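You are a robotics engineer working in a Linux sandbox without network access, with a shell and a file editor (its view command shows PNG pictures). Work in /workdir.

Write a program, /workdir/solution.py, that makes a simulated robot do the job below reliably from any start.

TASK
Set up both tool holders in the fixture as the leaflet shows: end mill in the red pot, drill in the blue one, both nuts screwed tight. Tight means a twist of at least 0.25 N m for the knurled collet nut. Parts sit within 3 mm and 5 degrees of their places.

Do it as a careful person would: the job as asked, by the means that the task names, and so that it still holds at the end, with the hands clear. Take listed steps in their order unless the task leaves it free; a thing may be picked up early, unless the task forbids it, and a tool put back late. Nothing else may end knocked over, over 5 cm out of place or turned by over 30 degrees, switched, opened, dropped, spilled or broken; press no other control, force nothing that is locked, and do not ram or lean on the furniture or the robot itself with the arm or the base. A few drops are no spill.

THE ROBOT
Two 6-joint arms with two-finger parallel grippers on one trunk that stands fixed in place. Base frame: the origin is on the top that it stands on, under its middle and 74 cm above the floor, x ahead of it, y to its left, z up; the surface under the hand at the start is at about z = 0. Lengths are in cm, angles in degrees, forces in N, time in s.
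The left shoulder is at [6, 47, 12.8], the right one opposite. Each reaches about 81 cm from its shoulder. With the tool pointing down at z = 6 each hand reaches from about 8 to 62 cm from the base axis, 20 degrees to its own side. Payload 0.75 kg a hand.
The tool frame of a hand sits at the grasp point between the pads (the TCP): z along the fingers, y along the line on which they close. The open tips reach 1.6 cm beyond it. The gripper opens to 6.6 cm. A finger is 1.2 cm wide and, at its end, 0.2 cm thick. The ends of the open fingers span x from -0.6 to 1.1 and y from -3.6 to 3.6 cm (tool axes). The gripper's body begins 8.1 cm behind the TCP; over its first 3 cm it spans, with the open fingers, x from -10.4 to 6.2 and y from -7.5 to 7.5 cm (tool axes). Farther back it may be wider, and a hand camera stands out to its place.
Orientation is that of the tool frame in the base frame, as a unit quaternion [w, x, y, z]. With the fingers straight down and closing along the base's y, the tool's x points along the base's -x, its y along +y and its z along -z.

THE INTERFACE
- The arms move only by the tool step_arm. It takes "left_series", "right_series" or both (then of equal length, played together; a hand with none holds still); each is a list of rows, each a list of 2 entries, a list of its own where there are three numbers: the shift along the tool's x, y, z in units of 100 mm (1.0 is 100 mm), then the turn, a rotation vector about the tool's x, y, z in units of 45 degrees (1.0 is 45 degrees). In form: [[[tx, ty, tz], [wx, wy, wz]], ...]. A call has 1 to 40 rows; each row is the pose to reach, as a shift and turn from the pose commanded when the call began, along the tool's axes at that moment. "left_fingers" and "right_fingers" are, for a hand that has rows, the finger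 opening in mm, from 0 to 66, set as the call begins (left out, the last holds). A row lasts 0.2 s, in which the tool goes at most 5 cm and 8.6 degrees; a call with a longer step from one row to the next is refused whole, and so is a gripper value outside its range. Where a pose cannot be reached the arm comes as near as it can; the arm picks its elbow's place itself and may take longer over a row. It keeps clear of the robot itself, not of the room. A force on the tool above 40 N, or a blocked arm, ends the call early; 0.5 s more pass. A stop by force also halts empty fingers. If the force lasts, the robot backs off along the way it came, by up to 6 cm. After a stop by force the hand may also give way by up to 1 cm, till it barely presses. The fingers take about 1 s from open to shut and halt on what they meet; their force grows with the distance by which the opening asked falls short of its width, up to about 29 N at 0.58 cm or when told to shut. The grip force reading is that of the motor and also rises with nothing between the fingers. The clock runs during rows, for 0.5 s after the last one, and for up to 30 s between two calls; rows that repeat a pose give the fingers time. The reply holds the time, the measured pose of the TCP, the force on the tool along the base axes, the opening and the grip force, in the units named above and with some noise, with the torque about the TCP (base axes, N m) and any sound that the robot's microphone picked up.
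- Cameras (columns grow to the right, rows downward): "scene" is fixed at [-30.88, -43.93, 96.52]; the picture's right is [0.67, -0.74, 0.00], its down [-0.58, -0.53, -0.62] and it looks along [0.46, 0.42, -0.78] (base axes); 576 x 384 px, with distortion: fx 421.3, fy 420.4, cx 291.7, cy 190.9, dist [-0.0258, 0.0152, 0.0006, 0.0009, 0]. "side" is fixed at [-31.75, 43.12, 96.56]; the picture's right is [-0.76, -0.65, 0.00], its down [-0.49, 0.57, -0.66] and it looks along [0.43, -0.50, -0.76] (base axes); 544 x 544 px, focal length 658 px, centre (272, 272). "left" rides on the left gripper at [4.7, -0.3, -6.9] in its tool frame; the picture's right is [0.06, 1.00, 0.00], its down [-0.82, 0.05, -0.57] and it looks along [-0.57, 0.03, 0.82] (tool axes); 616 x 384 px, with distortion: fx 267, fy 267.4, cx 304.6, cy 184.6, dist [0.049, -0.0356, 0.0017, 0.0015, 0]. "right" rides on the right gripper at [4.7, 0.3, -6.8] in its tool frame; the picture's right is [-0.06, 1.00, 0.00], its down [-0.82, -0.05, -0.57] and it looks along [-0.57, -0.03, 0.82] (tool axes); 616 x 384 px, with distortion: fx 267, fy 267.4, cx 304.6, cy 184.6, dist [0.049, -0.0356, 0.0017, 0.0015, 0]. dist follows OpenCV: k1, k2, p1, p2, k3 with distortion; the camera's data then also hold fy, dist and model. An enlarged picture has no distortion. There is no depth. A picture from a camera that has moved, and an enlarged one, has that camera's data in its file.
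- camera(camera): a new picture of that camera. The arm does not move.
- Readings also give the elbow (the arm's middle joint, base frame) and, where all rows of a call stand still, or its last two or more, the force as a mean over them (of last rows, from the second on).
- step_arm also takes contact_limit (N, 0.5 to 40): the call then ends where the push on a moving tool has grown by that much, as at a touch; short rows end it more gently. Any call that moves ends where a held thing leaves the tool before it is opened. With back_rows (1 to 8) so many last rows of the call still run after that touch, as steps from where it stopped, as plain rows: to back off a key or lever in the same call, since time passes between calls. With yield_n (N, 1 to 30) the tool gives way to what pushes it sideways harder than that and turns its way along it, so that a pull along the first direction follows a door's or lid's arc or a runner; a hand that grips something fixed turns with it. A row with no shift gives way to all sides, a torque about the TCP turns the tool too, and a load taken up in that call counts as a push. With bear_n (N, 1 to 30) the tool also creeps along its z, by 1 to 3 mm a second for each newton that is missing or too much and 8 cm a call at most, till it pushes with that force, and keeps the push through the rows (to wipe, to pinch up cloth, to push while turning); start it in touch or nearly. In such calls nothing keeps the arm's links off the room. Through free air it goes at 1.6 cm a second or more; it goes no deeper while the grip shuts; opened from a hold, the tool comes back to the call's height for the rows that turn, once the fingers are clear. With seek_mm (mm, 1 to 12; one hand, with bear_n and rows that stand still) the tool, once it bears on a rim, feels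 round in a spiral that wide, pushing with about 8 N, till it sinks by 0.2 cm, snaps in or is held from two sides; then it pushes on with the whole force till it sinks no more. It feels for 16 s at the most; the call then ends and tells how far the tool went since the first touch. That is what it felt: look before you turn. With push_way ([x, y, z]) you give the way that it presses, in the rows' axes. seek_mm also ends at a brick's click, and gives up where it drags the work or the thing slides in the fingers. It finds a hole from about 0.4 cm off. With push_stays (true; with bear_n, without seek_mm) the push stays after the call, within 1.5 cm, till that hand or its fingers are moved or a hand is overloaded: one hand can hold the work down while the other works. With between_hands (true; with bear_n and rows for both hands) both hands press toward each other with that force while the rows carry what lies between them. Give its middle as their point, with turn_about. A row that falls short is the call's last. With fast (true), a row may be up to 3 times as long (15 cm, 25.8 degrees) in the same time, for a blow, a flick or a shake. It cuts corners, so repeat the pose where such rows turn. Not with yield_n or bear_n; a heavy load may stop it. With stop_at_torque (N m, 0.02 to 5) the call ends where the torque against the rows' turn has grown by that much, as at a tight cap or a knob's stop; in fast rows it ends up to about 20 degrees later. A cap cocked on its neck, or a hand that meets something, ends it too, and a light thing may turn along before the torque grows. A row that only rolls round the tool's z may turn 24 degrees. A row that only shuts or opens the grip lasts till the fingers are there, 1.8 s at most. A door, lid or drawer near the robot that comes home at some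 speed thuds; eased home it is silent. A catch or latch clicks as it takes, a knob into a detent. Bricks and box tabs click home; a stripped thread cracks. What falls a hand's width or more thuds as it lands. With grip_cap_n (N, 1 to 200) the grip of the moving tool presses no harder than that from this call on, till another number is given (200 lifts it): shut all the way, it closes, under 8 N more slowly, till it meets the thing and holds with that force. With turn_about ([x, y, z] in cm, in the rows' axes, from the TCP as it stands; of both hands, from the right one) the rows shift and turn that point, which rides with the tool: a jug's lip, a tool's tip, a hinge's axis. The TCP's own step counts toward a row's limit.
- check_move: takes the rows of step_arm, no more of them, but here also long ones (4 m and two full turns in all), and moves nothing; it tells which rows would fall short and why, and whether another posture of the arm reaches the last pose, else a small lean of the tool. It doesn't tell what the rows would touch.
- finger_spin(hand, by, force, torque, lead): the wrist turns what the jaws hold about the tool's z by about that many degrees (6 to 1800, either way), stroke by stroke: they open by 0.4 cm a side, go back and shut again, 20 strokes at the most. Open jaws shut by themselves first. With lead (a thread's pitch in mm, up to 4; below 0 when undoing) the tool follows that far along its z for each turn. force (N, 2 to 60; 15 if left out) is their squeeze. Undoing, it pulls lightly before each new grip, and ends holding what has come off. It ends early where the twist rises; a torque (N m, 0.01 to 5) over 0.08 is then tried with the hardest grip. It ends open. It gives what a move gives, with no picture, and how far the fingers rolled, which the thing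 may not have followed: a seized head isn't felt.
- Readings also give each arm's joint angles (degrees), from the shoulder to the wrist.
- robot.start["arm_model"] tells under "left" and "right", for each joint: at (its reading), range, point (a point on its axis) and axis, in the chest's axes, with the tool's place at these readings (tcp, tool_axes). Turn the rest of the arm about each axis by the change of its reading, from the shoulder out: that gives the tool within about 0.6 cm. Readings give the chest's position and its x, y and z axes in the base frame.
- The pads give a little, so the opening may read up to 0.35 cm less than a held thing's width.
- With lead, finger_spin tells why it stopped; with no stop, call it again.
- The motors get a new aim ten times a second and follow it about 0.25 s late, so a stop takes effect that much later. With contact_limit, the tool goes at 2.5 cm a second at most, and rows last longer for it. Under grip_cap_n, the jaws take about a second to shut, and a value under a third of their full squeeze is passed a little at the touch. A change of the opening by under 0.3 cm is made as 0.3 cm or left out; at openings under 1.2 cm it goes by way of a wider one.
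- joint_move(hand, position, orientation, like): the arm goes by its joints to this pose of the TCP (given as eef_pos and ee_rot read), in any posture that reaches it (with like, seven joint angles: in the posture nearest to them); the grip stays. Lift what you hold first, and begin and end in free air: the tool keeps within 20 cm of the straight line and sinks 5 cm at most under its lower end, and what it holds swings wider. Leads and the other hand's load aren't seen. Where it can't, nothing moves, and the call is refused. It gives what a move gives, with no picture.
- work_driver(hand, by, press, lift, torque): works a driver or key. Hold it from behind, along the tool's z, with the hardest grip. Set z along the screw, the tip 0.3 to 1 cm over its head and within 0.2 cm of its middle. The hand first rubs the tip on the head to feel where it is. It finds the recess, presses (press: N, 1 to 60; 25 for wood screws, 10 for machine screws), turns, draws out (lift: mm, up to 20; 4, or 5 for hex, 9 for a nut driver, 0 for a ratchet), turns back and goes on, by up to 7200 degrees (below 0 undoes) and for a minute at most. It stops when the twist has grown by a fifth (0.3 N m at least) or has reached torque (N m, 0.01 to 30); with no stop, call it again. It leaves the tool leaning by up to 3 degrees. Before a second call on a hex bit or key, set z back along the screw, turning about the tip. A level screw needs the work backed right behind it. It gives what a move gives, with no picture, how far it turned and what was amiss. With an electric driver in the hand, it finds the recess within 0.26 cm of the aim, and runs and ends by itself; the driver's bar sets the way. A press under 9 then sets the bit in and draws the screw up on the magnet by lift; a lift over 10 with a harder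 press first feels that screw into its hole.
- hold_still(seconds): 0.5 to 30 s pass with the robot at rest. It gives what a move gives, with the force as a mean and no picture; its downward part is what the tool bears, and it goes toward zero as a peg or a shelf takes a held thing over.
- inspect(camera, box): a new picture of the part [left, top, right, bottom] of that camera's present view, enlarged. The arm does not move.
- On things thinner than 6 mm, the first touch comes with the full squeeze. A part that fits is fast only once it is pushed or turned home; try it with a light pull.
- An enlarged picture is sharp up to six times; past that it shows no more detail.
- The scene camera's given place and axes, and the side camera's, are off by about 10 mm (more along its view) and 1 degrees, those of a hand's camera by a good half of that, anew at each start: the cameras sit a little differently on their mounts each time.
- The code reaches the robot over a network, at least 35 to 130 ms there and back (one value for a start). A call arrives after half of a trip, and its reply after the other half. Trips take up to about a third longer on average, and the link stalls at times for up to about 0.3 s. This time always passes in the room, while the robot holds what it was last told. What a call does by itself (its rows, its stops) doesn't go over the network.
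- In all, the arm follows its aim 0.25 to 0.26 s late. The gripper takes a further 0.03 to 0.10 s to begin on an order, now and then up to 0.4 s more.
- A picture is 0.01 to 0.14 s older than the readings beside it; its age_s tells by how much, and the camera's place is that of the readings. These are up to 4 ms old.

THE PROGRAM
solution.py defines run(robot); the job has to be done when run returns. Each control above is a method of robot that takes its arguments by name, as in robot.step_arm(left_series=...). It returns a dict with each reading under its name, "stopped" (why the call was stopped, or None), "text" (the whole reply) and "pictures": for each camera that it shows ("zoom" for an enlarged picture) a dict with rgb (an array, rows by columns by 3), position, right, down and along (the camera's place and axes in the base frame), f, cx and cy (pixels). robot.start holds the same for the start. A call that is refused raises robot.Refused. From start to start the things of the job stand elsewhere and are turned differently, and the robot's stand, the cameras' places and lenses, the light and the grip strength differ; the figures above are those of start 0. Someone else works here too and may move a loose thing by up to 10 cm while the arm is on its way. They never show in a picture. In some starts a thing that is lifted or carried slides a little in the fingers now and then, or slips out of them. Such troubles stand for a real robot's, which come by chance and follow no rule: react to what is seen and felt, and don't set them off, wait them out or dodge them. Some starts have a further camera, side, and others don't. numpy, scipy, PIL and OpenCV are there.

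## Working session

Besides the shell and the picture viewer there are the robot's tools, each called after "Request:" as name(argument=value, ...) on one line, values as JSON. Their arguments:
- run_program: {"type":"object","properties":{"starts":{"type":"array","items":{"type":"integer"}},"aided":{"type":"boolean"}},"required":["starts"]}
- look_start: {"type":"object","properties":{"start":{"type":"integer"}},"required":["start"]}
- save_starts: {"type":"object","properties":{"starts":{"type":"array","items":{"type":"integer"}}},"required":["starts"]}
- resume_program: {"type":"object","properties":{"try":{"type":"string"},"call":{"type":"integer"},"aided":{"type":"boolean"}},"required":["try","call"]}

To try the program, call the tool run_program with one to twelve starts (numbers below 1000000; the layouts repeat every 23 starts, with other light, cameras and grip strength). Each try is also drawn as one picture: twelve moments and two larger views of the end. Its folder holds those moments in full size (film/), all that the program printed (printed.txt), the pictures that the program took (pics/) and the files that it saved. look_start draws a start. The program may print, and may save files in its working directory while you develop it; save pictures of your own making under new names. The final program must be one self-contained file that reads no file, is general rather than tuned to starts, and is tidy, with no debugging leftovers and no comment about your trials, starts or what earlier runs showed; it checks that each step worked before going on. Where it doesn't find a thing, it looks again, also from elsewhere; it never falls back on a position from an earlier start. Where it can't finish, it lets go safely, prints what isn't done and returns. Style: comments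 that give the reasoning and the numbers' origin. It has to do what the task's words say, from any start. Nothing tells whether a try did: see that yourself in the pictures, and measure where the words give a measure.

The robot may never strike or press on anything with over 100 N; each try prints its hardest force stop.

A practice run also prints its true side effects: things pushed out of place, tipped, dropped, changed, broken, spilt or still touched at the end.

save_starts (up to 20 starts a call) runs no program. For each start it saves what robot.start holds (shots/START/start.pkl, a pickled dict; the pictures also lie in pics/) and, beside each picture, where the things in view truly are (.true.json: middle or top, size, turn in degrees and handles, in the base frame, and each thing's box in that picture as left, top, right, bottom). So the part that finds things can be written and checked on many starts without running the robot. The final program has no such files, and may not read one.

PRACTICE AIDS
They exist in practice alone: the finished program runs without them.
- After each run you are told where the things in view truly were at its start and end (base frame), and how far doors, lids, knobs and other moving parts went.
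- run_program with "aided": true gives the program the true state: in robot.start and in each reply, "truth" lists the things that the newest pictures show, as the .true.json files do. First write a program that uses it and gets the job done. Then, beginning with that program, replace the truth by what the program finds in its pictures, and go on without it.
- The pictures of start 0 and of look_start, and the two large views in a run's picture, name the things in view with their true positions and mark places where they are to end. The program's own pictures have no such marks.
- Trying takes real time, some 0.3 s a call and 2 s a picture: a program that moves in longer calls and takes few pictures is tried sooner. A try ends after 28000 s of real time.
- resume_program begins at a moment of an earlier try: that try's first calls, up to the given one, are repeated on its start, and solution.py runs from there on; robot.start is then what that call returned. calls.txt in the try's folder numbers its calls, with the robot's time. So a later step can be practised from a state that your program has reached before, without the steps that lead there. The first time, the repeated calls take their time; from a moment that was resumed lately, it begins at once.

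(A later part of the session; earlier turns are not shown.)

```bash
cd /workdir; cat src/30_vision.py src/40_arm.py
```

```text
# ---------------------------------------------------------------------------------------------
# Seeing: colours say roughly where a solid is, edges say exactly where.
# ---------------------------------------------------------------------------------------------

def colour_features(rgb):
    """log(red/green), log(blue/green) and log brightness, at half size to calm the grain."""
    log = np.log(cv2.pyrDown(rgb.astype(np.float32)) + 4)
    return np.dstack([log[..., 0] - log[..., 1], log[..., 2] - log[..., 1], log.mean(-1)])


def table_colour(features, otherwise):
    """Features of the green table top, if a twentieth of the picture shows it."""
    green = (features[..., 0] < -0.14) & (features[..., 1] < 0.1) & (features[..., 2] > 3.6)
    return np.median(features[green], 0) if green.mean() > 0.05 else otherwise


class View:
    """A picture from a hand's camera, made free of distortion."""

    def __init__(self, picture, arm):
        self.arm, self.q, self.opening, self.load = arm, arm.q, arm.opening, arm.load
        self.f, self.centre = picture['f'], np.array([picture['cx'], picture['cy']])
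        self.rgb = np.ascontiguousarray(picture['rgb'])
        if picture.get('dist') is not None:
            lens, ideal = [np.array([[self.f, 0, self.centre[0]], [0, fy, self.centre[1]], [0, 0, 1]])
                           for fy in (picture['fy'], self.f)]
            self.rgb = cv2.undistort(self.rgb, lens, np.array(picture['dist'], float), None, ideal)
        self.smooth = cv2.GaussianBlur(self.rgb.astype(np.float32), (0, 0), 0.8)
        self.size = np.array(self.rgb.shape[1::-1])
        # An edge has to stand well clear of this camera's grain (grey levels per pixel).
        slope = np.linalg.norm(self.smooth[:, 2:] - self.smooth[:, :-2], axis=2) / 2
        self.faint = max(2.0, 3 * np.median(slope))
        self.place()

    def place(self):
        """Take the camera's pose from the arm's present calibration."""
        self.tool = self.arm.tool_at(self.q, self.load)
        self.T = self.tool @ self.arm.mount
        self.eye = self.T[:3, 3]

    def project(self, points):
        """Pixels of points given in the camera's frame."""
        return self.f * points[..., :2] / np.maximum(points[..., 2:], 1e-3) + self.centre

    def cells(self, points):
        """Row and column of points in the half-size maps, and which lie in the picture."""
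        uv = self.project(points)
        inside = ((uv > 3) & (uv < self.size - 4)).all(-1)
        cell = (np.where(inside[..., None], uv, 0) / 2 + 0.5).astype(int)
        return cell[..., 1], cell[..., 0], inside

    @cached_property
    def rays(self):
        vu = grid(np.arange(0, self.size[1], 2), np.arange(0, self.size[0], 2))
        return unit(np.c_[(vu[:, ::-1] - self.centre) / self.f, np.ones(len(vu))])

    def as_map(self, values):
        return values.reshape((self.size[::-1] + 1) // 2)

    @cached_property
    def cover(self):
        """Distance to the hand's own fingers in each cell, their outline widened by 4 px."""
        mount = self.arm.mount
        depth = make_fingers(self.opening).cast(mount[:3, 3], rotate(mount, self.rays))[0]
        return cv2.erode(self.as_map(np.minimum(depth, 1e3)).astype(np.float32), np.ones((5, 5)))

    def shows(self, points):
        """Which points (camera frame) are in the picture and not behind a finger."""
        row, column, inside = self.cells(points)
        return inside & (np.linalg.norm(points, axis=-1) < self.cover[row, column])

    @cached_property
    def likeness(self):
        """Log likelihood of each paint in each cell; a twentieth of the cells may be anything."""
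        features = colour_features(self.rgb)
        features -= table_colour(features, self.arm.table_colour)
        maps = np.array([np.exp(-0.5 * (((features - mean) / spread) ** 2).sum(-1)) / np.prod(spread)
                         for mean, spread in PAINTS.values()])
        return np.log(maps + 0.05 * maps[PAINT['other']] + 0.05).astype(np.float32)

    def expect(self, known):
        """Work out how much better each paint explains each cell than the known things do."""
        rays = rotate(self.T, self.rays)
        depth, paint = np.full(len(rays), 1e3), np.full(len(rays), PAINT['other'])
        for thing in known:
            hit, colour = thing.cast(self.eye, rays)
            paint = np.where(hit < depth, colour, paint)
            depth = np.minimum(hit, depth)
        paint = self.as_map(paint)
        # A cell counts as explained by whatever is expected within one cell of it.
        explained = np.full(paint.shape, -9, np.float32)
        for index in np.unique(paint):
            near = cv2.dilate((paint == index).astype(np.uint8), np.ones((3, 3))) > 0
            explained = np.where(near, np.maximum(explained, self.likeness[index]), explained)
        self.evidence = np.clip(self.likeness - explained, -3, 3) / 3
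        self.depth = np.minimum(self.as_map(depth) + 0.2, self.cover)

    @cached_property
    def edge_distance(self):
        """For 8 edge directions, the distance in px from each cell to the nearest such edge."""
        gx, gy = (cv2.Sobel(self.smooth, cv2.CV_32F, *order) / 8 for order in ((1, 0), (0, 1)))
        channel = (gx * gx + gy * gy).argmax(-1)[..., None]
        gx, gy = (np.take_along_axis(g, channel, -1)[..., 0] for g in (gx, gy))
        edge = cv2.Canny((gx * 40).astype(np.int16), (gy * 40).astype(np.int16),
                         25 * self.faint, 50 * self.faint, L2gradient=True) > 0
        sector = np.arctan2(gx, -gy) / np.pi * 8
        masks = [~(edge & (np.abs(wrap(sector - k, 8)) < 0.85)) for k in range(8)]
        return np.array([cv2.distanceTransform(mask.astype(np.uint8), cv2.DIST_L2, 3)
                         for mask in masks]).clip(0, 30).astype(np.float16)

    def rate(self, solid, poses, reach=None):
        """How well the solid fits here at each pose, from -1 to 1: by colour, and by edges
        within reach px if that is given. What is hidden or out of the picture counts 0."""
        local = inverse(self.T) @ poses
        bearing = ((inverse(local)[:, :3, 3] - solid.middle) @ BEARINGS.T).argmax(1)
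        points, paints, edges, area = (part[bearing] for part in solid.glimpses)
        points = place(local, points)
        row, column, seen = self.cells(points)
        seen &= np.linalg.norm(points, axis=-1) < self.depth[row, column]
        score = (self.evidence[paints, row, column] * seen).mean(1) * area
        if reach is None:
            return score
        points = place(local, edges[..., :3])
        row, column, seen = self.cells(points)
        seen &= np.linalg.norm(points, axis=-1) < self.depth[row, column] + 0.2
        uv = self.project(points)
        along = self.project(points + 0.01 * rotate(local, edges[..., 3:])) - uv
        sector = np.round(heading(along) / np.pi * 8).astype(int) % 8
        uv = np.where(seen[..., None], uv + 0.5, 0).astype(int)
        near = 1 - np.minimum(self.edge_distance[sector, uv[..., 1], uv[..., 0]] / reach, 1)
        return (score + 2 * ((near - 0.25) * seen).mean(1)) / 2

    def edge_offsets(self, uv, normals, reach):
        """Distance along each normal to the likeliest edge within reach px, nan for none."""
        steps = np.arange(-reach - 1, reach + 1.01, 0.5)
        lines = uv[:, None] + normals[:, None] * steps[:, None]
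        aside = normals[:, None, ::-1] * (1.5, -1.5)
        profile = sum(cv2.remap(self.smooth, (lines + k * aside).astype(np.float32), None,
                                cv2.INTER_LINEAR, borderMode=cv2.BORDER_REPLICATE)
                      for k in (-1, 0, 1)) / 3
        slope = np.linalg.norm(profile[:, 2:] - profile[:, :-2], axis=2)
        before, here, after = slope[:, :-2], slope[:, 1:-1], slope[:, 2:]
        peak = (here >= before) & (here > after) & (here > self.faint)
        merit = peak * np.minimum(here, 20) * np.exp(-0.5 * (steps[2:-2] / (0.6 * reach)) ** 2)
        best = np.arange(len(uv)), merit.argmax(1)
        bend = np.minimum(before + after - 2 * here, -1e-6)[best]
        offset = steps[2:-2][best[1]] + 0.25 * (before - after)[best] / bend
        return np.where(merit[best] > 0, offset, np.nan)

    def edge_errors(self, solid, T, others, reach):
        """For the solid's visible edge points: px to the picture's edges, and how these change
        with a twist of the solid about its middle, along the world's axes."""
        rows = solid.outline(place(inverse(T), self.eye))
        world = place(T, rows[:, :3])
        local = place(inverse(self.T), world)
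        seen = self.shows(local) if others is not None else self.cells(local)[2]
        for thing in others or ():
            seen[seen] = ~thing.hides(self.eye, world[seen])
        if not seen.any():
            return np.zeros(0), np.zeros((0, 6))
        world, local = world[seen], local[seen]
        uv = self.project(local)
        along = unit(self.project(local + 0.01 * rotate(inverse(self.T) @ T, rows[seen, 3:])) - uv)
        normals = along[:, ::-1] * (1, -1)
        slope = np.c_[normals, -(normals * local[:, :2]).sum(1) / local[:, 2]] * self.f / local[:, 2:]
        slope = rotate(self.T, slope)
        lever = world - place(T, solid.middle)
        return self.edge_offsets(uv, normals, reach), np.c_[slope, np.cross(lever, slope)]


def nudged(solid, T, x):
    """The pose T after the twists x about the solid's middle, along the world's axes."""
    middle = pose(place(T, solid.middle))
    return middle @ twist(x) @ inverse(middle) @ T


def rate(solid, poses, views, reach=None):
    return sum(view.rate(solid, poses, reach) for view in views)


def polish(solid, poses, views, spread):
    """The best pose near the given ones, by random trials that close in on it round by round."""
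    for reach, scale, keep in ((10, 1, 12), (7, 0.5, 8), (5, 0.25, 5), (4, 0.12, 3), (3, 0.06, 1)):
        parents = poses[RNG.integers(len(poses), size=400)]
        steps = RNG.normal(size=(400, 6)) * spread * scale
        poses = np.concatenate([poses, nudged(solid, parents, steps)])
        scores = rate(solid, poses, views, reach)
        poses = poses[np.argsort(-scores)[:keep]]
    return poses[0], scores.max()


class Fit:
    """A solid's pose fitted to edges. spread is how far it may be from the guess (a twist).

    support is the share of its visible edge points that lie within a pixel of a picture's edge,
    count their number, and weight the inverse covariance of the twist that the edges give."""

    def __init__(self, solid, guess, views, others, spread, reaches=(5, 4, 3, 2, 2)):
        prior = np.diag(1 / np.square(spread))
        self.T, moved = guess, np.zeros(6)
        for reach in reaches:
            errors, slopes = map(np.concatenate, zip(
                *[view.edge_errors(solid, self.T, others, reach) for view in views]))
            found = np.isfinite(errors)
            errors, slopes, step = errors[found], slopes[found], np.zeros(6)
            for _ in range(4):
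                # Cauchy weights, as some matches are wrong. Neighbours err alike, so one point
                # is trusted to 1 px only, though it is found to about a quarter of that.
                trust = 1 / (1 + ((errors - slopes @ step) / (0.25 * reach)) ** 2)
                self.weight = slopes.T @ (trust[:, None] * slopes)
                step = np.linalg.solve(self.weight + prior, slopes.T @ (trust * errors) - prior @ moved)
            self.T, moved = nudged(solid, self.T, step), moved + step
        self.count = len(found)
        self.support = (np.abs(errors - slopes @ step) < 1).sum() / max(self.count, 1)


def resting(solid, heights, tilts=(0,), yaws=1):
    """Poses with the solid's middle over the origin at these heights, leaning by these degrees."""
    height, tilt, yaw = grid(heights, tilts, np.arange(yaws) * 2 * np.pi / yaws).T
    return pose(np.outer(height, Z)) @ spin(Z, yaw) @ spin(Y, tilt * DEG) @ pose(-solid.middle)


def search(solid, rests, spots, views, spread, count=3):
    """(score, pose) of the best few places for a solid, trying each rest at each spot (x, y).

    Spots where the pictures show nothing new in the solid's colours are passed over."""
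    paints = np.unique(solid.paints[solid.paints != PAINT['other']])
    heights = place(rests, solid.middle)[:, 2].round(1)
    novelty = [cv2.blur(view.evidence[paints].max(0), (3, 3)) for view in views]
    poses = []
    for height in np.unique(heights):
        points, hope = np.c_[spots, np.full(len(spots), height)], 0
        for view, novel in zip(views, novelty):
            local = place(inverse(view.T), points)
            row, column, seen = view.cells(local)
            seen &= np.linalg.norm(local, axis=1) < view.depth[row, column] + solid.radius / 3
            hope = hope + novel[row, column] * seen
        best = np.argsort(-hope)[:min((hope > 0).sum(), 12000 // len(rests))]
        poses.append((pose(points[best] * (1, 1, 0))[:, None] @ rests[heights == height]).reshape(-1, 4, 4))
    poses = np.concatenate(poses)
    if not len(poses):
        return []
    scores, middles, found = rate(solid, poses, views), place(poses, solid.middle), []
    while len(found) < count and len(poses):
        near = np.linalg.norm(middles - middles[scores.argmax()], axis=1) < 0.4 * solid.radius
        T, score = polish(solid, poses[near][np.argsort(-scores[near])[:8]], views, spread)
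        found.append((score, T))
        poses, scores, middles = poses[~near], scores[~near], middles[~near]
    return sorted(found, key=lambda item: -item[0])
# ---------------------------------------------------------------------------------------------
# The arms. Lengths, ranges and joint order are those of robot.start["arm_model"].
# Joints: waist, shoulder, elbow, forearm roll, wrist pitch, wrist roll.
# ---------------------------------------------------------------------------------------------

UPPER_ARM, FOREARM, HAND = np.array([5.955, 0, 30]), 30.0, 20.0
JOINT_AXES = (2, 1, 1, 2, 1, 2)
LINKS = pose([(0, 0, 0), (0, 0, 0), UPPER_ARM, (0, 0, FOREARM), (0, 0, 0), (0, 0, 0)])
# The ranges, less 4 degrees so that an aim may lead the joint.
LOWEST = np.array([-171, -100, 6, -171, -101, -171]) * DEG
HIGHEST = np.array([171, 66, 174, 171, 122, 171]) * DEG
WIDE_OPEN = 6.6


def link_frames(q):
    """The frames of the six links and of the tool, seen from the shoulder."""
    frames, T = [], np.eye(4)
    for j, axis in enumerate(JOINT_AXES):
        a, b = (axis + 1) % 3, (axis + 2) % 3
        link = np.tile(LINKS[j], q.shape[:-1] + (1, 1))
        link[..., a, a] = link[..., b, b] = np.cos(q[..., j])
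        link[..., b, a] = np.sin(q[..., j])
        link[..., a, b] = -link[..., b, a]
        T = T @ link
        frames.append(T)
    return np.stack(frames + [T @ pose(HAND * Z)], -3)


def joint_angles(T):
    """Joints for tool poses seen from the shoulder, elbow up and wrist bent down; nan if too far."""
    wrist = T[..., :3, 3] - HAND * T[..., :3, 2]
    out, far = np.hypot(wrist[..., 0], wrist[..., 1]), np.linalg.norm(wrist, axis=-1)
    length, bend = np.linalg.norm(UPPER_ARM), np.arctan2(UPPER_ARM[0], UPPER_ARM[2])
    cosine = (far ** 2 + length ** 2 - FOREARM ** 2) / (2 * far * length)
    upper = np.arctan2(out, wrist[..., 2]) - np.arccos(np.clip(cosine, -1, 1))
    fore = np.arctan2(out - length * np.sin(upper), wrist[..., 2] - length * np.cos(upper))
    M = inverse(spin(Z, heading(wrist)) @ spin(Y, fore)) @ T
    q = np.stack([heading(wrist), upper - bend, fore - upper + bend, heading(M[..., :2, 2]),
                  np.arccos(np.clip(M[..., 2, 2], -1, 1)), np.arctan2(M[..., 2, 1], -M[..., 2, 0])], -1)
    return np.where(np.abs(cosine)[..., None] < 1, q, np.nan)


def jacobian(frames):
    """Twist of the tool (shift of the TCP, turn) per radian of each joint, one joint a row."""
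    axes = np.stack([frames[..., j, :3, axis] for j, axis in enumerate(JOINT_AXES)], -2)
    return np.concatenate([np.cross(axes, frames[..., 6:, :3, 3] - frames[..., :6, :3, 3]), axes], -1)


def gravity_torques(q, load):
    """N m on each joint. Link masses (kg) are rough; the calibration scales what they cause."""
    frames = link_frames(q)
    axes, torques = jacobian(frames)[..., 3:], 0
    for link, middle, mass in ((1, (3, 0, 21), 0.8), (2, (0, 0, 16), 0.75), (5, (-1, 0, 10), 0.8),
                               (5, (0, 0, HAND), load)):
        lever = place(frames[..., link, :, :], middle)[..., None, :] - frames[..., :6, :3, 3]
        arm = (np.cross(Z, lever) * axes).sum(-1) * (np.arange(6) <= link)
        torques = torques + 0.098 * np.asarray(mass)[..., None] * arm
    return torques


def told_camera(picture):
    axes = np.array([picture[axis] for axis in ('right', 'down', 'along')]).T
    return pose(picture['position'], Rotation.from_matrix(axes).as_rotvec())


def balls(points, radius):
    points = np.asarray(points, float).reshape(-1, 3)
    return np.c_[points, np.full(len(points), radius)]


@lru_cache(maxsize=32)
def body_balls(opening):
    """Balls (x, y, z, radius) that cover the upper arm, the forearm and the hand, by frame."""
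    upper = np.vstack([balls(grid((0,), (0,), (14, 18, 22, 26)), 2.2),
                       balls(grid((0, 3, 6), (-1.8, 1.8), (30,)), 2.2)])
    fore = balls(grid((0,), (0,), np.linspace(2, 30, 8)), 4)
    fingers = []
    for back in (0, 0.4, 0.8, 1.3, 1.9, 2.6, 3.4, 4.3, 5.3, 6.4, 7.5, 8.7):
        low, high = finger_corners(back)[[0, 3]]
        counts = np.ceil((high - low)[:2] / (0.5 + 0.15 * back)).astype(int) + 1
        section = grid(*map(np.linspace, low[:2], high[:2], counts), low[2:])
        fingers.append(section[((section == low) | (section == high))[:, :2].any(1)])
    fingers = np.vstack(fingers) + (0, opening / 2, 0)
    # The body is the box that the robot's description gives, with the wrist motor behind it.
    body = grid(np.linspace(-9.2, 5, 9), np.linspace(-6.3, 6.3, 8), (-9.3, -11.5))
    hand = [balls([fingers, fingers * (1, -1, 1)], 0), balls(body, 1.2),
            balls(grid((-4, 0), (-2, 2), (-15, -19)), 4)]
    return {1: upper, 2: fore, 6: np.vstack(hand)}


class Arm:
    """One arm: what it reads, where it truly is, and how to make it go where it should.

    q always means joint readings. The readings are off by degrees, so true poses come from a
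    model with joint offsets, give under load, and shifts of the foot and of the camera, which is
    fitted anew whenever the hand's camera sees the fixture."""

    # Expected sizes of the model's terms: offsets, give per N m, foot twist, camera twist.
    SPREAD = np.r_[[4 * DEG] * 6, np.array([0.01, 0.15, 0.2, 1, 1, 0.01]) * DEG,
                   [0.8] * 3, [0.7 * DEG] * 3, [0.04] * 3, [0.2 * DEG] * 3]

    def __init__(self, robot, side):
        self.robot, self.side = robot, side
        self.sign = 1 if side == 'left' else -1
        self.shoulder = pose((6, 47 * self.sign, 12.8))
        self.terms, self.sightings, self.load = np.zeros(24), [], 0.0
        self.read(robot.start)
        self.aim, self.way, self.trim = self.q, np.ones(6), np.zeros((2, 6))
        picture = robot.start['pictures'][side]
        self.told_mount = inverse(self.nominal(self.q)) @ told_camera(picture)
        self.seat = self.mount = self.told_mount
        self.table_colour = table_colour(colour_features(picture['rgb']), np.array([-0.27, -0.09, 4.4]))
        self.first_view = View(picture, self)

    def nominal(self, q):
        return self.shoulder @ link_frames(q)[..., 6, :, :]

    def read(self, reply):
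        """Take the readings. Joints and tool pose are both rounded, so they are averaged."""
        self.reply = reply
        q = np.delete(reply[self.side + '_joint angles'], 2) * DEG
        q *= np.where([1, 0, 0, 1, 0, 1], -self.sign, 1)
        frames = self.shoulder @ link_frames(q)
        turn = Rotation.from_quat(np.roll(reply[self.side + '_ee_rot'], -1))
        miss = np.r_[reply[self.side + '_eef_pos'] - frames[6, :3, 3],
                     (turn * Rotation.from_matrix(frames[6, :3, :3]).inv()).as_rotvec()]
        scale = 0.03 * DEG / np.r_[[0.01] * 3, [0.04 * DEG] * 3]
        J = jacobian(frames) * scale
        self.q = q + np.linalg.solve(J @ J.T + np.eye(6), J @ (miss * scale))
        self.opening = reply[self.side + '_grip_width']
        self.squeeze = reply[self.side + '_grasp_force']

    # -- where the arm truly is ---------------------------------------------------------------

    def frames_at(self, q, load, terms=None):
        terms = self.terms if terms is None else terms
        true = q + terms[..., :6] + terms[..., 6:12] * gravity_torques(q, load)
        return (self.shoulder @ twist(terms[..., 12:18]))[..., None, :, :] @ link_frames(true)

    def tool_at(self, q, load):
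        return self.frames_at(q, load)[..., 6, :, :]

    @property
    def tool(self):
        return self.tool_at(self.q, self.load)

    def solve(self, T):
        """The readings at which the tool truly is at T; nan where it cannot get there."""
        true = joint_angles(inverse(self.shoulder @ twist(self.terms[12:18])) @ T)
        q = true - self.terms[:6]
        for _ in range(2):
            q = true - self.terms[:6] - self.terms[6:12] * gravity_torques(q, self.load)
        # A nearly straight wrist would make the two roll joints whirl, so that is ruled out too.
        good = ((q > LOWEST) & (q < HIGHEST)).all(-1) & (q[..., 4] > 14 * DEG)
        return np.where(good[..., None], q, np.nan)

    def look(self, box=None):
        if box is None:
            reply = self.robot.camera(camera=self.side)
        else:
            reply = self.robot.inspect(camera=self.side, box=box)
        picture = reply['pictures'][self.side if box is None else 'zoom']
        # The joints creep a little at rest; the picture's own data say where they are now.
        self.q = joint_angles(inverse(self.shoulder) @ told_camera(picture) @ inverse(self.told_mount))
        return View(picture, self)

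    def find_mount(self, view):
        """Find where the camera sits on the hand, from the fingers in its picture."""
        edges, best = FingerEdges(view.opening), None
        # The mount is off by up to 1.5 cm, or 50 px, so the fit begins from the best of many shifts.
        shifts = grid(*[np.linspace(-1.6, 1.6, 17)] * 3)
        local = place(inverse(self.mount) @ pose(shifts), edges.rows[::3, :3])
        uv = view.project(local)
        along = view.project(local + 0.01 * rotate(inverse(self.mount), edges.rows[::3, 3:])) - uv
        u, v = np.moveaxis(np.clip(uv + 0.5, 0, view.size - 1).astype(int), -1, 0)
        distance = view.edge_distance[np.round(heading(along) / np.pi * 8).astype(int) % 8, v, u]
        for shift in shifts[np.argsort(np.minimum(distance, 8).mean(1, dtype=float))[:6]]:
            fit = Fit(edges, view.tool @ pose(shift), [view], None, [0.5] * 3 + [0.4 * DEG] * 3,
                      reaches=(8, 5, 3, 2, 2))
            best = fit if best is None or fit.support > best.support else best
        if best.support > 0.7:
            self.seat = self.mount = inverse(best.T) @ view.T
            view.place()
        return best.support > 0.7

    def calibrate(self, fixture, free=False):
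        """Fit the model to all sightings of the fixture, and with free also its place on the table.

        The model misses by about 0.5 mm and 0.15 degrees, but alike at like postures; so the
        newest sighting is trusted most, and the model is exact where the hand is now."""
        q, load, seen, covariance = map(np.array, zip(*self.sightings))
        apart = np.minimum(np.abs(q - q[-1]).max(1) / (20 * DEG), 1)
        apart[:-1] = np.maximum(apart[:-1], 0.4)
        miss = (0.1 + apart)[:, None] * np.r_[[0.05] * 3, [0.15 * DEG] * 3]
        whiten = np.linalg.inv(np.linalg.cholesky(covariance + miss[..., None] ** 2 * np.eye(6)))
        spread = np.r_[self.SPREAD, np.array([10, 10, 1]) * (1 if free else 1e-6)]
        x = np.r_[self.terms, 0, 0, 0] / spread

        def unpack(x):
            terms = x * spread
            return terms[..., :24], fixture.T @ pose(terms[..., 24:] * (1, 1, 0), terms[..., 24:] * Z)

        for _ in range(4):
            terms, stands = unpack((x + 1e-4 * np.vstack([np.zeros(27), np.eye(27)]))[:, None])
            cameras = self.frames_at(q, load, terms)[..., 6, :, :] @ self.seat @ twist(terms[..., 18:])
            errors = (whiten @ untwist(inverse(cameras) @ stands @ inverse(seen))[..., None])[..., 0]
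            errors = errors / np.sqrt(1 + (errors[0] ** 2).sum(1) / 25)[:, None]
            J = (errors[1:] - errors[0]).reshape(27, -1) / 1e-4
            x = x - np.linalg.solve(J @ J.T + np.eye(27), J @ errors[0].ravel() + x)
        self.terms, fixture.T = unpack(x)
        self.mount = self.seat @ twist(self.terms[18:])

    def add_sighting(self, view, fit):
        """Note the fixture's pose in the camera's frame, with the covariance of a twist there."""
        lever = place(inverse(view.T), place(fit.T, FIXTURE.middle))
        R = view.T[:3, :3].T
        A = np.block([[R, np.cross(lever, R.T).T], [np.zeros((3, 3)), R]])
        covariance = A @ np.linalg.inv(fit.weight + np.eye(6) * 1e-2) @ A.T
        self.sightings.append((view.q, view.load, inverse(view.T) @ fit.T, covariance))

    # -- moving -------------------------------------------------------------------------------

    def lead(self, q, way):
        """How far the aims must lead the joints to drag them to q, each going its way (+1, -1).

        Measured with small steps: the soft servos sag with the torque on them, and friction,
        which grows with that torque, holds a joint till the aim is some tenths of a degree away."""
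        torque = gravity_torques(q, self.load)
        sag = -torque * (0, 0.17, 0.08, 0, 0, 0) + np.array([0.45, 0, 0, -0.9, 0, 0.35]) * self.sign
        band = np.array([0.17, 0.35, 0.1, 0.08, 0.1, 0.22]) + np.abs(torque) * (0, 0.11, 0.07, 0, 0, 0)
        return (sag + way * band) * DEG + np.where(way > 0, self.trim[0], self.trim[1])

    def send(self, aims, opening=None, **options):
        """Play joint aims as rows. True unless the robot stopped early."""
        for first in range(0, len(aims), 40):
            chunk = aims[first:first + 40]
            steps = untwist(inverse(self.nominal(self.aim)) @ self.nominal(chunk))
            rows = (steps / np.repeat([10, 45 * DEG], 3)).reshape(-1, 2, 3).tolist()
            options[self.side + '_series'] = rows
            if opening is not None:
                options[self.side + '_fingers'] = float(np.clip(opening, 0, WIDE_OPEN) * 10)
            self.read(self.robot.step_arm(**options))
            if self.reply['stopped']:
                self.aim = self.q
                return False
            self.aim = chunk[-1]
        return True

    def follow(self, path, speed=20.0, free=True, **options):
        """Go through the joint waypoints at up to speed cm/s. After a move through free air,
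        what the joints fall short by corrects the leads."""
        path, aims = np.vstack([self.q, path]), [self.aim]
        moved = np.zeros(6, bool)
        for a, b in zip(path, path[1:]):
            moving = np.abs(b - a) > 0.02 * DEG
            self.way, moved = np.where(moving, np.sign(b - a), self.way), moved | moving
            leg = np.linspace(a, b, 2 + int(np.abs(b - a).max() / (2 * DEG)))
            aims += list(np.where(moved, leg + self.lead(leg, self.way), self.aim))
        aims = np.array(aims)
        poses = self.nominal(aims)
        steps = untwist(inverse(poses[:-1]) @ poses[1:])
        # A row lasts 0.2 s and may turn 8.6 degrees; slow moves turn more slowly too.
        cost = np.maximum(np.linalg.norm(steps[:, :3], axis=1) / (0.2 * speed),
                          np.linalg.norm(steps[:, 3:], axis=1) / (min(7.5, 1.5 + 0.5 * speed) * DEG))
        cost = np.r_[0, np.cumsum(cost + 1e-9)]
        # Easing in and out keeps the soft arm and what hangs in the fingers from swinging.
        count = int(np.ceil(cost[-1])) + 2
        pace = np.minimum(np.minimum(np.arange(count), np.arange(count)[::-1]) + 1, 3) / 3
        times = np.r_[np.cumsum(pace) / pace.sum(), 1] * cost[-1]
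        done = self.send(np.array([np.interp(times, cost, joint) for joint in aims.T]).T, **options)
        if done and free:
            short = np.clip(path[-1] - self.q, -DEG, DEG) * moved
            self.trim += short * np.where([self.way > 0, self.way < 0], 0.7, 0.35)
        return done

    def line(self, goal, start=None):
        """Joint waypoints along which the tool goes straight to the goal; nan where it cannot."""
        start = self.tool if start is None else start
        step = untwist(inverse(start) @ goal)
        count = 1 + int(max(np.linalg.norm(step[:3]) / 1.0, np.linalg.norm(step[3:]) / (4 * DEG)))
        return self.solve(start @ twist(np.linspace(0, 1, count + 1)[1:, None] * step))

    def fingers(self, opening, force=200):
        """Open to that many cm, or shut (0) with at most that many N."""
        return self.send(np.array([self.aim]), opening, grip_cap_n=force)

    def clearance(self, qs, things, opening=None, carried=None):
        """The least gap between arm and things at each of the postures qs.

        carried are more balls, in the tool's frame. The upper arm stands on the arm's own foot."""
        frames = self.frames_at(qs, self.load)
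        body = dict(body_balls(round(self.opening if opening is None else opening, 1)))
        if carried is not None:
            body[6] = np.vstack([body[6], carried])
        points = np.concatenate([place(frames[:, link], b[:, :3]) for link, b in body.items()], 1)
        radii = np.concatenate([b[:, 3] for b in body.values()])
        gaps = points[..., 2] - radii
        for thing in things:
            gaps = np.minimum(gaps, thing.gap(points.reshape(-1, 3)).reshape(len(qs), -1) - radii)
        return gaps.min(1)
```

```bash
cd /workdir; cat src/50_bench.py; for f in build.py dev/hooks.py dev/x_survey.py dev/fake.py dev/util.py dev/t1.py mont.py; do echo "### $f"; cat $f; done; ls runs
```

```text
# ---------------------------------------------------------------------------------------------
# The bench: what is known of it, looking at it, and getting about over it.
# ---------------------------------------------------------------------------------------------

class Stuck(Exception):
    """A step could not be done this time."""


# How far a guess may be off (shift, turn): for what stands flat on the table, and for the rest.
FLAT = np.array([1, 1, 0.02, 0.002, 0.002, 0.12])
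LOOSE = np.array([0.6, 0.6, 0.5, 0.15, 0.15, 0.15])
# Until they are found, the leaflet may be anywhere at the back and a holder may stand anywhere.
UNSEEN_LEAFLET = Thing(Solid([block('other', (29, 58), (-41, 27), (0, 27.5))]))
UNSEEN_PARTS = Thing(Solid([block('other', (-12, 36), (-40, 40), (0, 15))]))


def area(xs, ys, step):
    return grid(np.arange(*xs, step), np.arange(*ys, step))


def tool_attitude(arm, point, tilt=0.0, lean=0.0, roll=0.0):
    """The tool pointing down over a point, tilted outward, leant sideways and rolled."""
    bearing = heading(point - arm.shoulder[:3, 3])
    return spin(Z, bearing) @ spin(Y, np.pi - tilt) @ spin(X, lean) @ spin(Z, roll)


def effort(a, b):
    """Roughly the seconds that a move from the joints a to b takes."""
    return (np.abs(b - a) * (3.0, 3.0, 2.5, 1.6, 1.6, 1.6)).max(-1)


class Bench:
    def __init__(self, robot):
        self.left, self.right = Arm(robot, 'left'), Arm(robot, 'right')
        self.things = {}
        self.unseen = [UNSEEN_LEAFLET, UNSEEN_PARTS]

    def known(self, *but):
        return [thing for name, thing in self.things.items() if name not in but] + FEET + ROOM

    def obstacles(self, *but):
        return self.known(*but) + self.unseen

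    # -- getting about ------------------------------------------------------------------------

    def route(self, arm, goal, carried=None, margin=2.0):
        """The quickest of many paths to the joints goal that keeps the margin, or None.

        The margin allows for the sag and lag of a moving arm; close to an end that is itself
        nearer to something, the path need only not come nearer still."""
        things, ends = self.obstacles(), np.array([arm.q, goal])
        gaps, tools = arm.clearance(ends, things, carried=carried), arm.tool_at(ends, arm.load)
        rises = np.array([0, 3, 6, 10, 15, 20])
        over = [arm.solve(pose(np.outer(rises, Z)) @ tool) for tool in tools]
        detours = (ends[0] + RNG.uniform(0.2, 0.8, (60, 1)) * (goal - ends[0])
                   + RNG.normal((0, -5, -12, 0, 0, 0), (15, 12, 15, 10, 25, 20), (60, 6)) * DEG)
        paths = [np.array([ends[0], a, b, goal]) for a, b in product(*over)]
        paths += [np.array([ends[0], over[0][i], via, over[1][j], goal])
                  for via in np.clip(detours, LOWEST, HIGHEST) for i, j in RNG.integers(4, size=(2, 2))]
        paths = [path for path in paths if np.isfinite(path).all() and path[:, 4].min() > 10 * DEG]
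        for path in sorted(paths, key=lambda path: effort(path[:-1], path[1:]).sum()):
            qs = np.vstack([np.linspace(a, b, 2 + int(effort(a, b) / 0.12))[1:]
                            for a, b in zip(path, path[1:])])
            away = np.linalg.norm(arm.tool_at(qs, arm.load)[:, None, :3, 3] - tools[:, :3, 3], axis=2)
            need = np.minimum(margin, (gaps - 0.3 + 0.1 * away).min(1))
            if all((arm.clearance(qs[k::3], things, carried=carried) >= need[k::3]).all()
                   for k in range(min(3, len(qs)))):
                return path[1:]
        return None

    def travel(self, arm, goal, carried=None, speed=20.0):
        path = self.route(arm, goal, carried)
        if path is None:
            path = self.route(arm, goal, carried, margin=1.0)
        if path is None:
            raise Stuck(f'no clear way for the {arm.side} arm')
        if not arm.follow(path, speed):
            raise Stuck(f'the {arm.side} arm was stopped: {arm.reply["stopped"]}')

    def park(self, arm):
        """High at the arm's own side, where it is in nobody's way."""
        point = np.array([39, 43 * arm.sign, 33])
        self.travel(arm, arm.solve(pose(point) @ tool_attitude(arm, point, -10 * DEG)))

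    # -- looking ------------------------------------------------------------------------------

    def sees(self, view, camera, points, but=()):
        """Which points a hand's camera at this pose would show, its fingers as in the view."""
        seen = view.shows(place(inverse(camera), points))
        for thing in self.known(*but):
            seen[seen] = ~thing.hides(camera[:3, 3], points[seen])
        return seen

    def look_at(self, arm, points, distance, earlier=(), but=(), steepest=0.0):
        """Take a picture from where most of the points show, and from another side than in the
        earlier views. steepest is the least angle of the line of sight from the vertical."""
        need = np.ones(len(points))
        before = []
        for view in earlier:
            seen = self.sees(view, view.T, points, but)
            need = need * np.where(seen, 0.45, 1)
            before.append((seen, points - view.eye))
        count = 500
        aims = points[RNG.choice(len(points), count, p=need / need.sum())]
        aims = (aims + np.average(points, 0, need)) / 2
        cameras = tool_attitude(arm, aims, *RNG.uniform(-1, 1, (3, count)) * [[50], [35], [140]] * DEG) @ arm.mount
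        # The upper middle of the picture, 15 degrees off the camera's axis, is clear of the fingers.
        sight = rotate(cameras, [(0, -0.26, 0.97)])[:, 0]
        cameras[:, :3, 3] = aims - sight * distance * RNG.uniform(0.9, 1.2, (count, 1))
        qs = arm.solve(cameras @ inverse(arm.mount))
        slant = angle_between(sight, -Z)
        good = np.flatnonzero(np.isfinite(qs[:, 0]) & (slant >= steepest) & (slant < 60 * DEG))
        if len(good):
            good = good[arm.clearance(qs[good], self.obstacles(), WIDE_OPEN) > 2.0]
        merit = []
        for k in good[:80]:
            worth = need * self.sees(arm.first_view, cameras[k], points, but)
            rays = points - cameras[k, :3, 3]
            worth *= np.minimum(1, 1.3 * distance / np.linalg.norm(rays, axis=1)) ** 2
            for seen, old in before:
                worth *= np.where(seen, np.minimum(1, 0.2 + angle_between(rays, old) / (30 * DEG)), 1)
            merit.append(worth.sum() / (6 + effort(arm.q, qs[k])))
        for k in good[np.argsort(merit)[::-1][:4]] if merit else ():
            path = self.route(arm, qs[k])
            if path is not None:
                if not arm.follow(path, opening=WIDE_OPEN):
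                    raise Stuck(f'the {arm.side} arm was stopped: {arm.reply["stopped"]}')
                return self.look(arm)
        raise Stuck(f'no place for the {arm.side} hand to look from')

    def look(self, arm):
        """Take a picture; where it shows the fixture, that sharpens the arm's calibration."""
        view = arm.look()
        view.anchored = False
        fixture = self.things.get('fixture')
        others = self.known('fixture')
        if len(arm.sightings) < 3:
            # So far the hand may point 10 degrees off, which is 7 cm at the table.
            view.expect([TABLE] + FEET + ROOM)
            spots = area((2, 32), (-25, 16), 1.5)
            found = search(FIXTURE, resting(FIXTURE, FIXTURE.middle[2:], yaws=24), spots, [view],
                           np.array([1.2, 1.2, 1.5, 0.1, 0.1, 0.1]), 2)
            fits = [Fit(FIXTURE, T, [view], others, LOOSE * 2, (8, 6, 4, 3, 2, 2)) for _, T in found]
        else:
            fits = [Fit(FIXTURE, fixture.T, [view], others, LOOSE / 3)]
        fit = max(fits, key=lambda fit: fit.support * fit.count, default=None)
        if fit is not None and fit.support > 0.55 and fit.count > 80:
            if fixture is None:
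                flat = pose(fit.T[:3, 3] * (1, 1, 0), heading(fit.T[:3, 0]) * Z)
                fixture = self.things['fixture'] = Thing(FIXTURE, flat)
            arm.add_sighting(view, fit)
            arm.calibrate(fixture, free=len(self.things) == 1 and arm is self.right)
            view.place()
            view.anchored = True
        return view
### build.py
import sys,glob
src='\n\n'.join(open(f).read().rstrip('\n')+'\n' for f in sorted(glob.glob('/workdir/src/*.py')))
open('/workdir/dev/sol.py','w').write(src)
extra=sys.argv[1:] 
if extra==['lib']: sys.exit()
if extra!=['final']:
    for f in ['dev/hooks.py']+extra: src+='\n\n'+open('/workdir/'+f).read()
open('/workdir/solution.py','w').write(src)
print(len(src.splitlines()),'lines')
### dev/hooks.py
# ===== dev hooks (not in the final program) =====
import pickle as _pk, time as _tm, traceback as _tb
np.set_printoptions(precision=2, suppress=True, linewidth=200)
_LOG = open('log.txt', 'w')
_STATE = dict(t=0.0, n=0, views=[], calls=[], truth={}, bench=None, npic=0)
def log(*a):
    print(f"[{_STATE['n']:3d} {_STATE['t']:6.1f} c{_tm.process_time():5.0f}]", *a, file=_LOG, flush=True)
class _Spy:
    def __init__(s, r):
        s.r = r; s.start = r.start; s.Refused = r.Refused; s.note(r.start)
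    def note(s, r):
        _STATE['t'] = r.get('time', _STATE['t'])
        _STATE['last_truth'] = r.get('truth')
    def __getattr__(s, name):
        def call(**kw):
            r = getattr(s.r, name)(**kw); _STATE['n'] += 1; s.note(r)
            _STATE['calls'].append((name, kw, {k: v for k, v in r.items() if k != 'pictures'}))
            extra = [l for l in r['text'].split('\n') if any(w in l for w in ('leant', 'sound', 'heard', 'thud', 'click', 'crack'))]
            if r.get('stopped') or extra: log('!!', name, r.get('stopped'), extra)
            return r
        return call
_vinit = View.__init__
def _view_init(s, picture, arm):
    _vinit(s, picture, arm); s.anchored = False
    s.rec = dict(n=_STATE['n'], side=arm.side, q=arm.q, opening=arm.opening, load=arm.load, meta={k: v for k, v in picture.items() if k != 'rgb'},
                 png=cv2.imencode('.jpg', picture['rgb'], [1, 98, cv2.IMWRITE_JPEG_SAMPLING_FACTOR, cv2.IMWRITE_JPEG_SAMPLING_FACTOR_444])[1], truth=_STATE.get('last_truth'))
    _STATE['views'].append(s.rec)
View.__init__ = _view_init
_vplace = View.place
def _snap(b):
    return {k: t.T.copy() for k, t in b.things.items()}
_look = Bench.look
def _bench_look(s, arm, *a, **k):
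    v = _look(s, arm, *a, **k)
    v.rec.update(terms=arm.terms.copy(), seat=arm.seat, mount=arm.mount, things=_snap(s), anchored=v.anchored, table=arm.table_colour)
    log('look', len(_STATE['views']) - 1, arm.side, 'tcp', v.tool[:3, 3], 'q', (arm.q / DEG).round(), 'anch', v.anchored, _STATE.get('fit'))
    return v
Bench.look = _bench_look
_finit = Fit.__init__
def _fit_init(s, solid, guess, *a, **k):
    _finit(s, solid, guess, *a, **k)
    _STATE['fit'] = (round(s.support, 2), s.count, round(float(np.linalg.norm(place(s.T, solid.middle) - place(guess, solid.middle))), 2))
Fit.__init__ = _fit_init
_binit = Bench.__init__
def _bench_init(s, robot):
    _STATE['bench'] = s; _binit(s, robot)
Bench.__init__ = _bench_init
def _save():
    b = _STATE['bench']
    _pk.dump(dict(views=_STATE['views'], calls=_STATE['calls'], things=_snap(b), arms={a.side: dict(terms=a.terms, seat=a.seat, mount=a.mount, table=a.table_colour, sightings=a.sightings, trim=a.trim) for a in (b.left, b.right)}), open('rec.pkl', 'wb'))
def wrap_run(f):
    def run(robot):
        try: f(_Spy(robot))
        except Exception:
            log(_tb.format_exc()); print(_tb.format_exc()[-200:])
        finally: _save()
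    return run
if 'run' in globals(): run = wrap_run(run)
### dev/x_survey.py
@wrap_run
def run(robot):
    b=Bench(robot)
    for arm in (b.right,b.left):
        log(arm.find_mount(arm.first_view))
        b.park(arm)
    for arm,ys in ((b.right,(-40,-12)),(b.left,(3,42))):
        views=[]
        for k in range(4):
            f=b.things.get('fixture')
            pts=np.c_[area((6,26),(-16,6),4),np.full(30,4)] if f is None else place(f.T,FIXTURE.creases[::12,:3])
            views.append(b.look_at(arm,pts,36 if k==0 else 30,views,but=['fixture'],steepest=15*DEG))
        log('terms',arm.terms[:12]/DEG,arm.terms[12:15],arm.terms[15:18]/DEG,arm.terms[18:],b.things['fixture'].T[:2,3],heading(b.things['fixture'].T[:3,0])/DEG)
        pts=area((-9 if arm is b.left else 0,36),ys,3); pts=np.c_[pts,np.full(len(pts),2)]
        for k in range(5):
            for v in views: v.place()
            views.append(b.look_at(arm,pts,32,views))
        b.park(arm)
### dev/fake.py
# kinematic stand-in for the robot: checks that the planning code runs; pictures are the start's
import pickle,numpy as np,sys,os
class Fake:
    class Refused(Exception): pass
    def __init__(s,S,start):
        s.S=S; s.start=pickle.load(open(f'/workdir/shots/{start}/start.pkl','rb')); s.r=dict(s.start)
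        s.a={h:S.Arm(s,h) for h in('left','right')}; s.T={h:a.nominal(a.q) for h,a in s.a.items()}
    def step_arm(s,**kw):
        S=s.S
        for h,a in s.a.items():
            if h+'_series' in kw:
                P=s.T[h]@S.twist(np.array(kw[h+'_series']).reshape(-1,6)*np.repeat([10,np.pi/4],3)); A=np.concatenate([s.T[h][None],P]); d=S.untwist(S.inverse(A[:-1])@A[1:])
                assert np.linalg.norm(d[:,:3],axis=1).max()<5 and np.linalg.norm(d[:,3:],axis=1).max()<8.6*S.DEG
                s.T[h]=P[-1]; q=S.joint_angles(S.inverse(a.shoulder)@P[-1])/S.DEG*np.where([1,0,0,1,0,1],-a.sign,1)
                s.r[h+'_joint angles']=np.insert(q,2,0).round(1); s.r[h+'_eef_pos']=P[-1][:3,3]; s.r[h+'_ee_rot']=np.roll(S.Rotation.from_matrix(P[-1][:3,:3]).as_quat(),1); s.r['time']+=.2*len(P)+.5
        return dict(s.r)
    def camera(s,camera):
        C=s.T[camera]@s.a[camera].told_mount; p=dict(s.start['pictures'][camera]); p.update(position=C[:3,3],right=C[:3,0],down=C[:3,1],along=C[:3,2]); return dict(text='',pictures={camera:p})
if __name__=='__main__':
    sys.path.insert(0,'/workdir'); os.makedirs('/tmp/f',exist_ok=True); os.chdir('/tmp/f'); import solution as S
    S.run(Fake(S,int(sys.argv[1]))); print(open('log.txt').read()[-3000:])
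### dev/util.py
import sys,time,pickle,glob,json,os; sys.path[:0]=['/workdir/dev','/workdir']
import sol; from sol import *
from mont import mont
np.set_printoptions(precision=2,suppress=True,linewidth=190)
def pic(path):
    j=json.load(open(path[:-4]+'.json')); j['rgb']=cv2.imread(path)[...,::-1]; return j
def draw(v,items,scale=1.5,others=None,text=''):
    im=cv2.resize((255*(v.rgb[...,::-1]/255.)**0.7).astype(np.uint8),None,fx=scale,fy=scale,interpolation=cv2.INTER_CUBIC)
    for k,(solid,T) in enumerate(items):
        rows=solid.outline(place(inverse(T),v.eye)); W=place(T,rows[:,:3]); L=place(inverse(v.T),W); ok=v.shows(L)
        for s2,T2 in items:
            if T2 is not T: ok[ok]=~Thing(s2,T2).hides(v.eye,W[ok])
        for u in (v.project(L[ok])+.5)*scale-.5: cv2.circle(im,tuple((u*16).round().astype(int).tolist()),12,[(0,255,255),(255,0,255),(255,255,0),(0,128,255)][k%4],-1,cv2.LINE_AA,4)
    cv2.putText(im,text,(4,16),0,.55,(255,255,255),1,cv2.LINE_AA)
    return im
class Stub:
    def __init__(s,start): s.start=start
    def camera(s,camera): return dict(pictures={camera:s.next})
def start_of(run):
    return pickle.load(open('/workdir/shots/%d/start.pkl'%int(run.split('start')[1]),'rb'))
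def load(run):
    """views of a dev run, with the calibration that the run ended with"""
    R=pickle.load(open(f'/workdir/runs/{run}/rec.pkl','rb')); V=[]; b=None
    for r in R['views']:
        p=dict(r['meta']); p['rgb']=cv2.imdecode(r['png'],1); r['pic']=p
    st=dict(R['calls'][0][2]); st['pictures']={r['side']:r['pic'] for r in R['views'][:2]}
    b=Bench(Stub(st))
    for a in (b.left,b.right):
        A=R['arms'][a.side]; a.terms,a.seat,a.mount,a.table_colour,a.sightings=A['terms'],A['seat'],A['mount'],A['table'],A['sightings']
    return b,R
def view(b,r,then=False):
    a=getattr(b,r['side']); a.q,a.opening,a.load=r['q'],r['opening'],r['load']
    if then and 'terms' in r: a.terms,a.mount,a.seat=r['terms'],r['mount'],r['seat']
    v=View(r['pic'],a); v.rec=r; return v
### dev/t1.py
from util import *
ims=[]
for run in ('005_start0','005_start2','005_start7'):
    L=pickle.load(open(f'runs/{run}/log.pkl','rb')); files=[f for f in sorted(glob.glob(f'runs/{run}/pics/*.png')) if '/000' not in f]
    st=Stub(start_of(run)); b=Bench(st)
    for a in (b.left,b.right): a.find_mount(a.first_view)
    seq=[];k=0
    for n,kw,o in L[1:]:
        if 'left_eef_pos' in o: last=o
        if n=='camera': seq.append((kw['camera'],files[k],last)); k+=1
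    for side in ('right','left'):
        a=getattr(b,side); out=[]
        for i,(h,f,last) in enumerate([s for s in seq if s[0]==side][3:]):
            st.next=pic(f); a.read(last); t=time.time(); n=len(a.sightings); v0=a.look(); v=b.look(a)
            fit=Fit(FIXTURE,b.things['fixture'].T,[v],[],LOOSE/3) if 'fixture' in b.things else None
            d=untwist(inverse(v0.tool)@v.tool)
            out.append(f"{int(v.anchored)}:{fit.support:.2f} {np.linalg.norm(d[:3])*10:.1f}mm {np.linalg.norm(d[3:])/DEG:.2f}d")
            if i in(0,5): ims.append(draw(v,[(FIXTURE,fit.T)],1))
        print(run,side,' | '.join(out)); print('   ',a.terms[:12]/DEG,a.terms[12:15],a.terms[15:18]/DEG,a.terms[18:21],a.terms[21:]/DEG,b.things['fixture'].T[:2,3],round(time.time()-t,2))
mont(ims,'v/a.png',3)
### mont.py
import sys, cv2, numpy as np
def mont(files,out,cols=2,scale=1.0,labels=True):
    ims=[cv2.imread(f) if isinstance(f,str) else f for f in files]
    ims=[cv2.resize(i,None,fx=scale,fy=scale,interpolation=cv2.INTER_CUBIC if scale>1 else cv2.INTER_AREA) for i in ims]
    h=max(i.shape[0] for i in ims); w=max(i.shape[1] for i in ims)
    rows=(len(ims)+cols-1)//cols
    M=np.zeros((rows*h,cols*w,3),np.uint8)
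    for k,i in enumerate(ims):
        r,c=divmod(k,cols); M[r*h:r*h+i.shape[0],c*w:c*w+i.shape[1]]=i
        if labels and isinstance(files[k],str):
            p=files[k].split('/'); cv2.putText(M,p[-3][-10:]+' '+p[-1][:-4] if len(p)>2 else p[-1],(c*w+3,r*h+12),0,0.42,(0,255,255),1)
    cv2.imwrite(out,M)
if __name__=='__main__':
    mont(sys.argv[4:],sys.argv[1],int(sys.argv[2]),float(sys.argv[3]))
002_start0
003_start0
004_start2
005_start0
005_start2
005_start7
006_start17
007_start0
007_start7
008_start0
008_start11
008_start7
009_start0
009_start7
```

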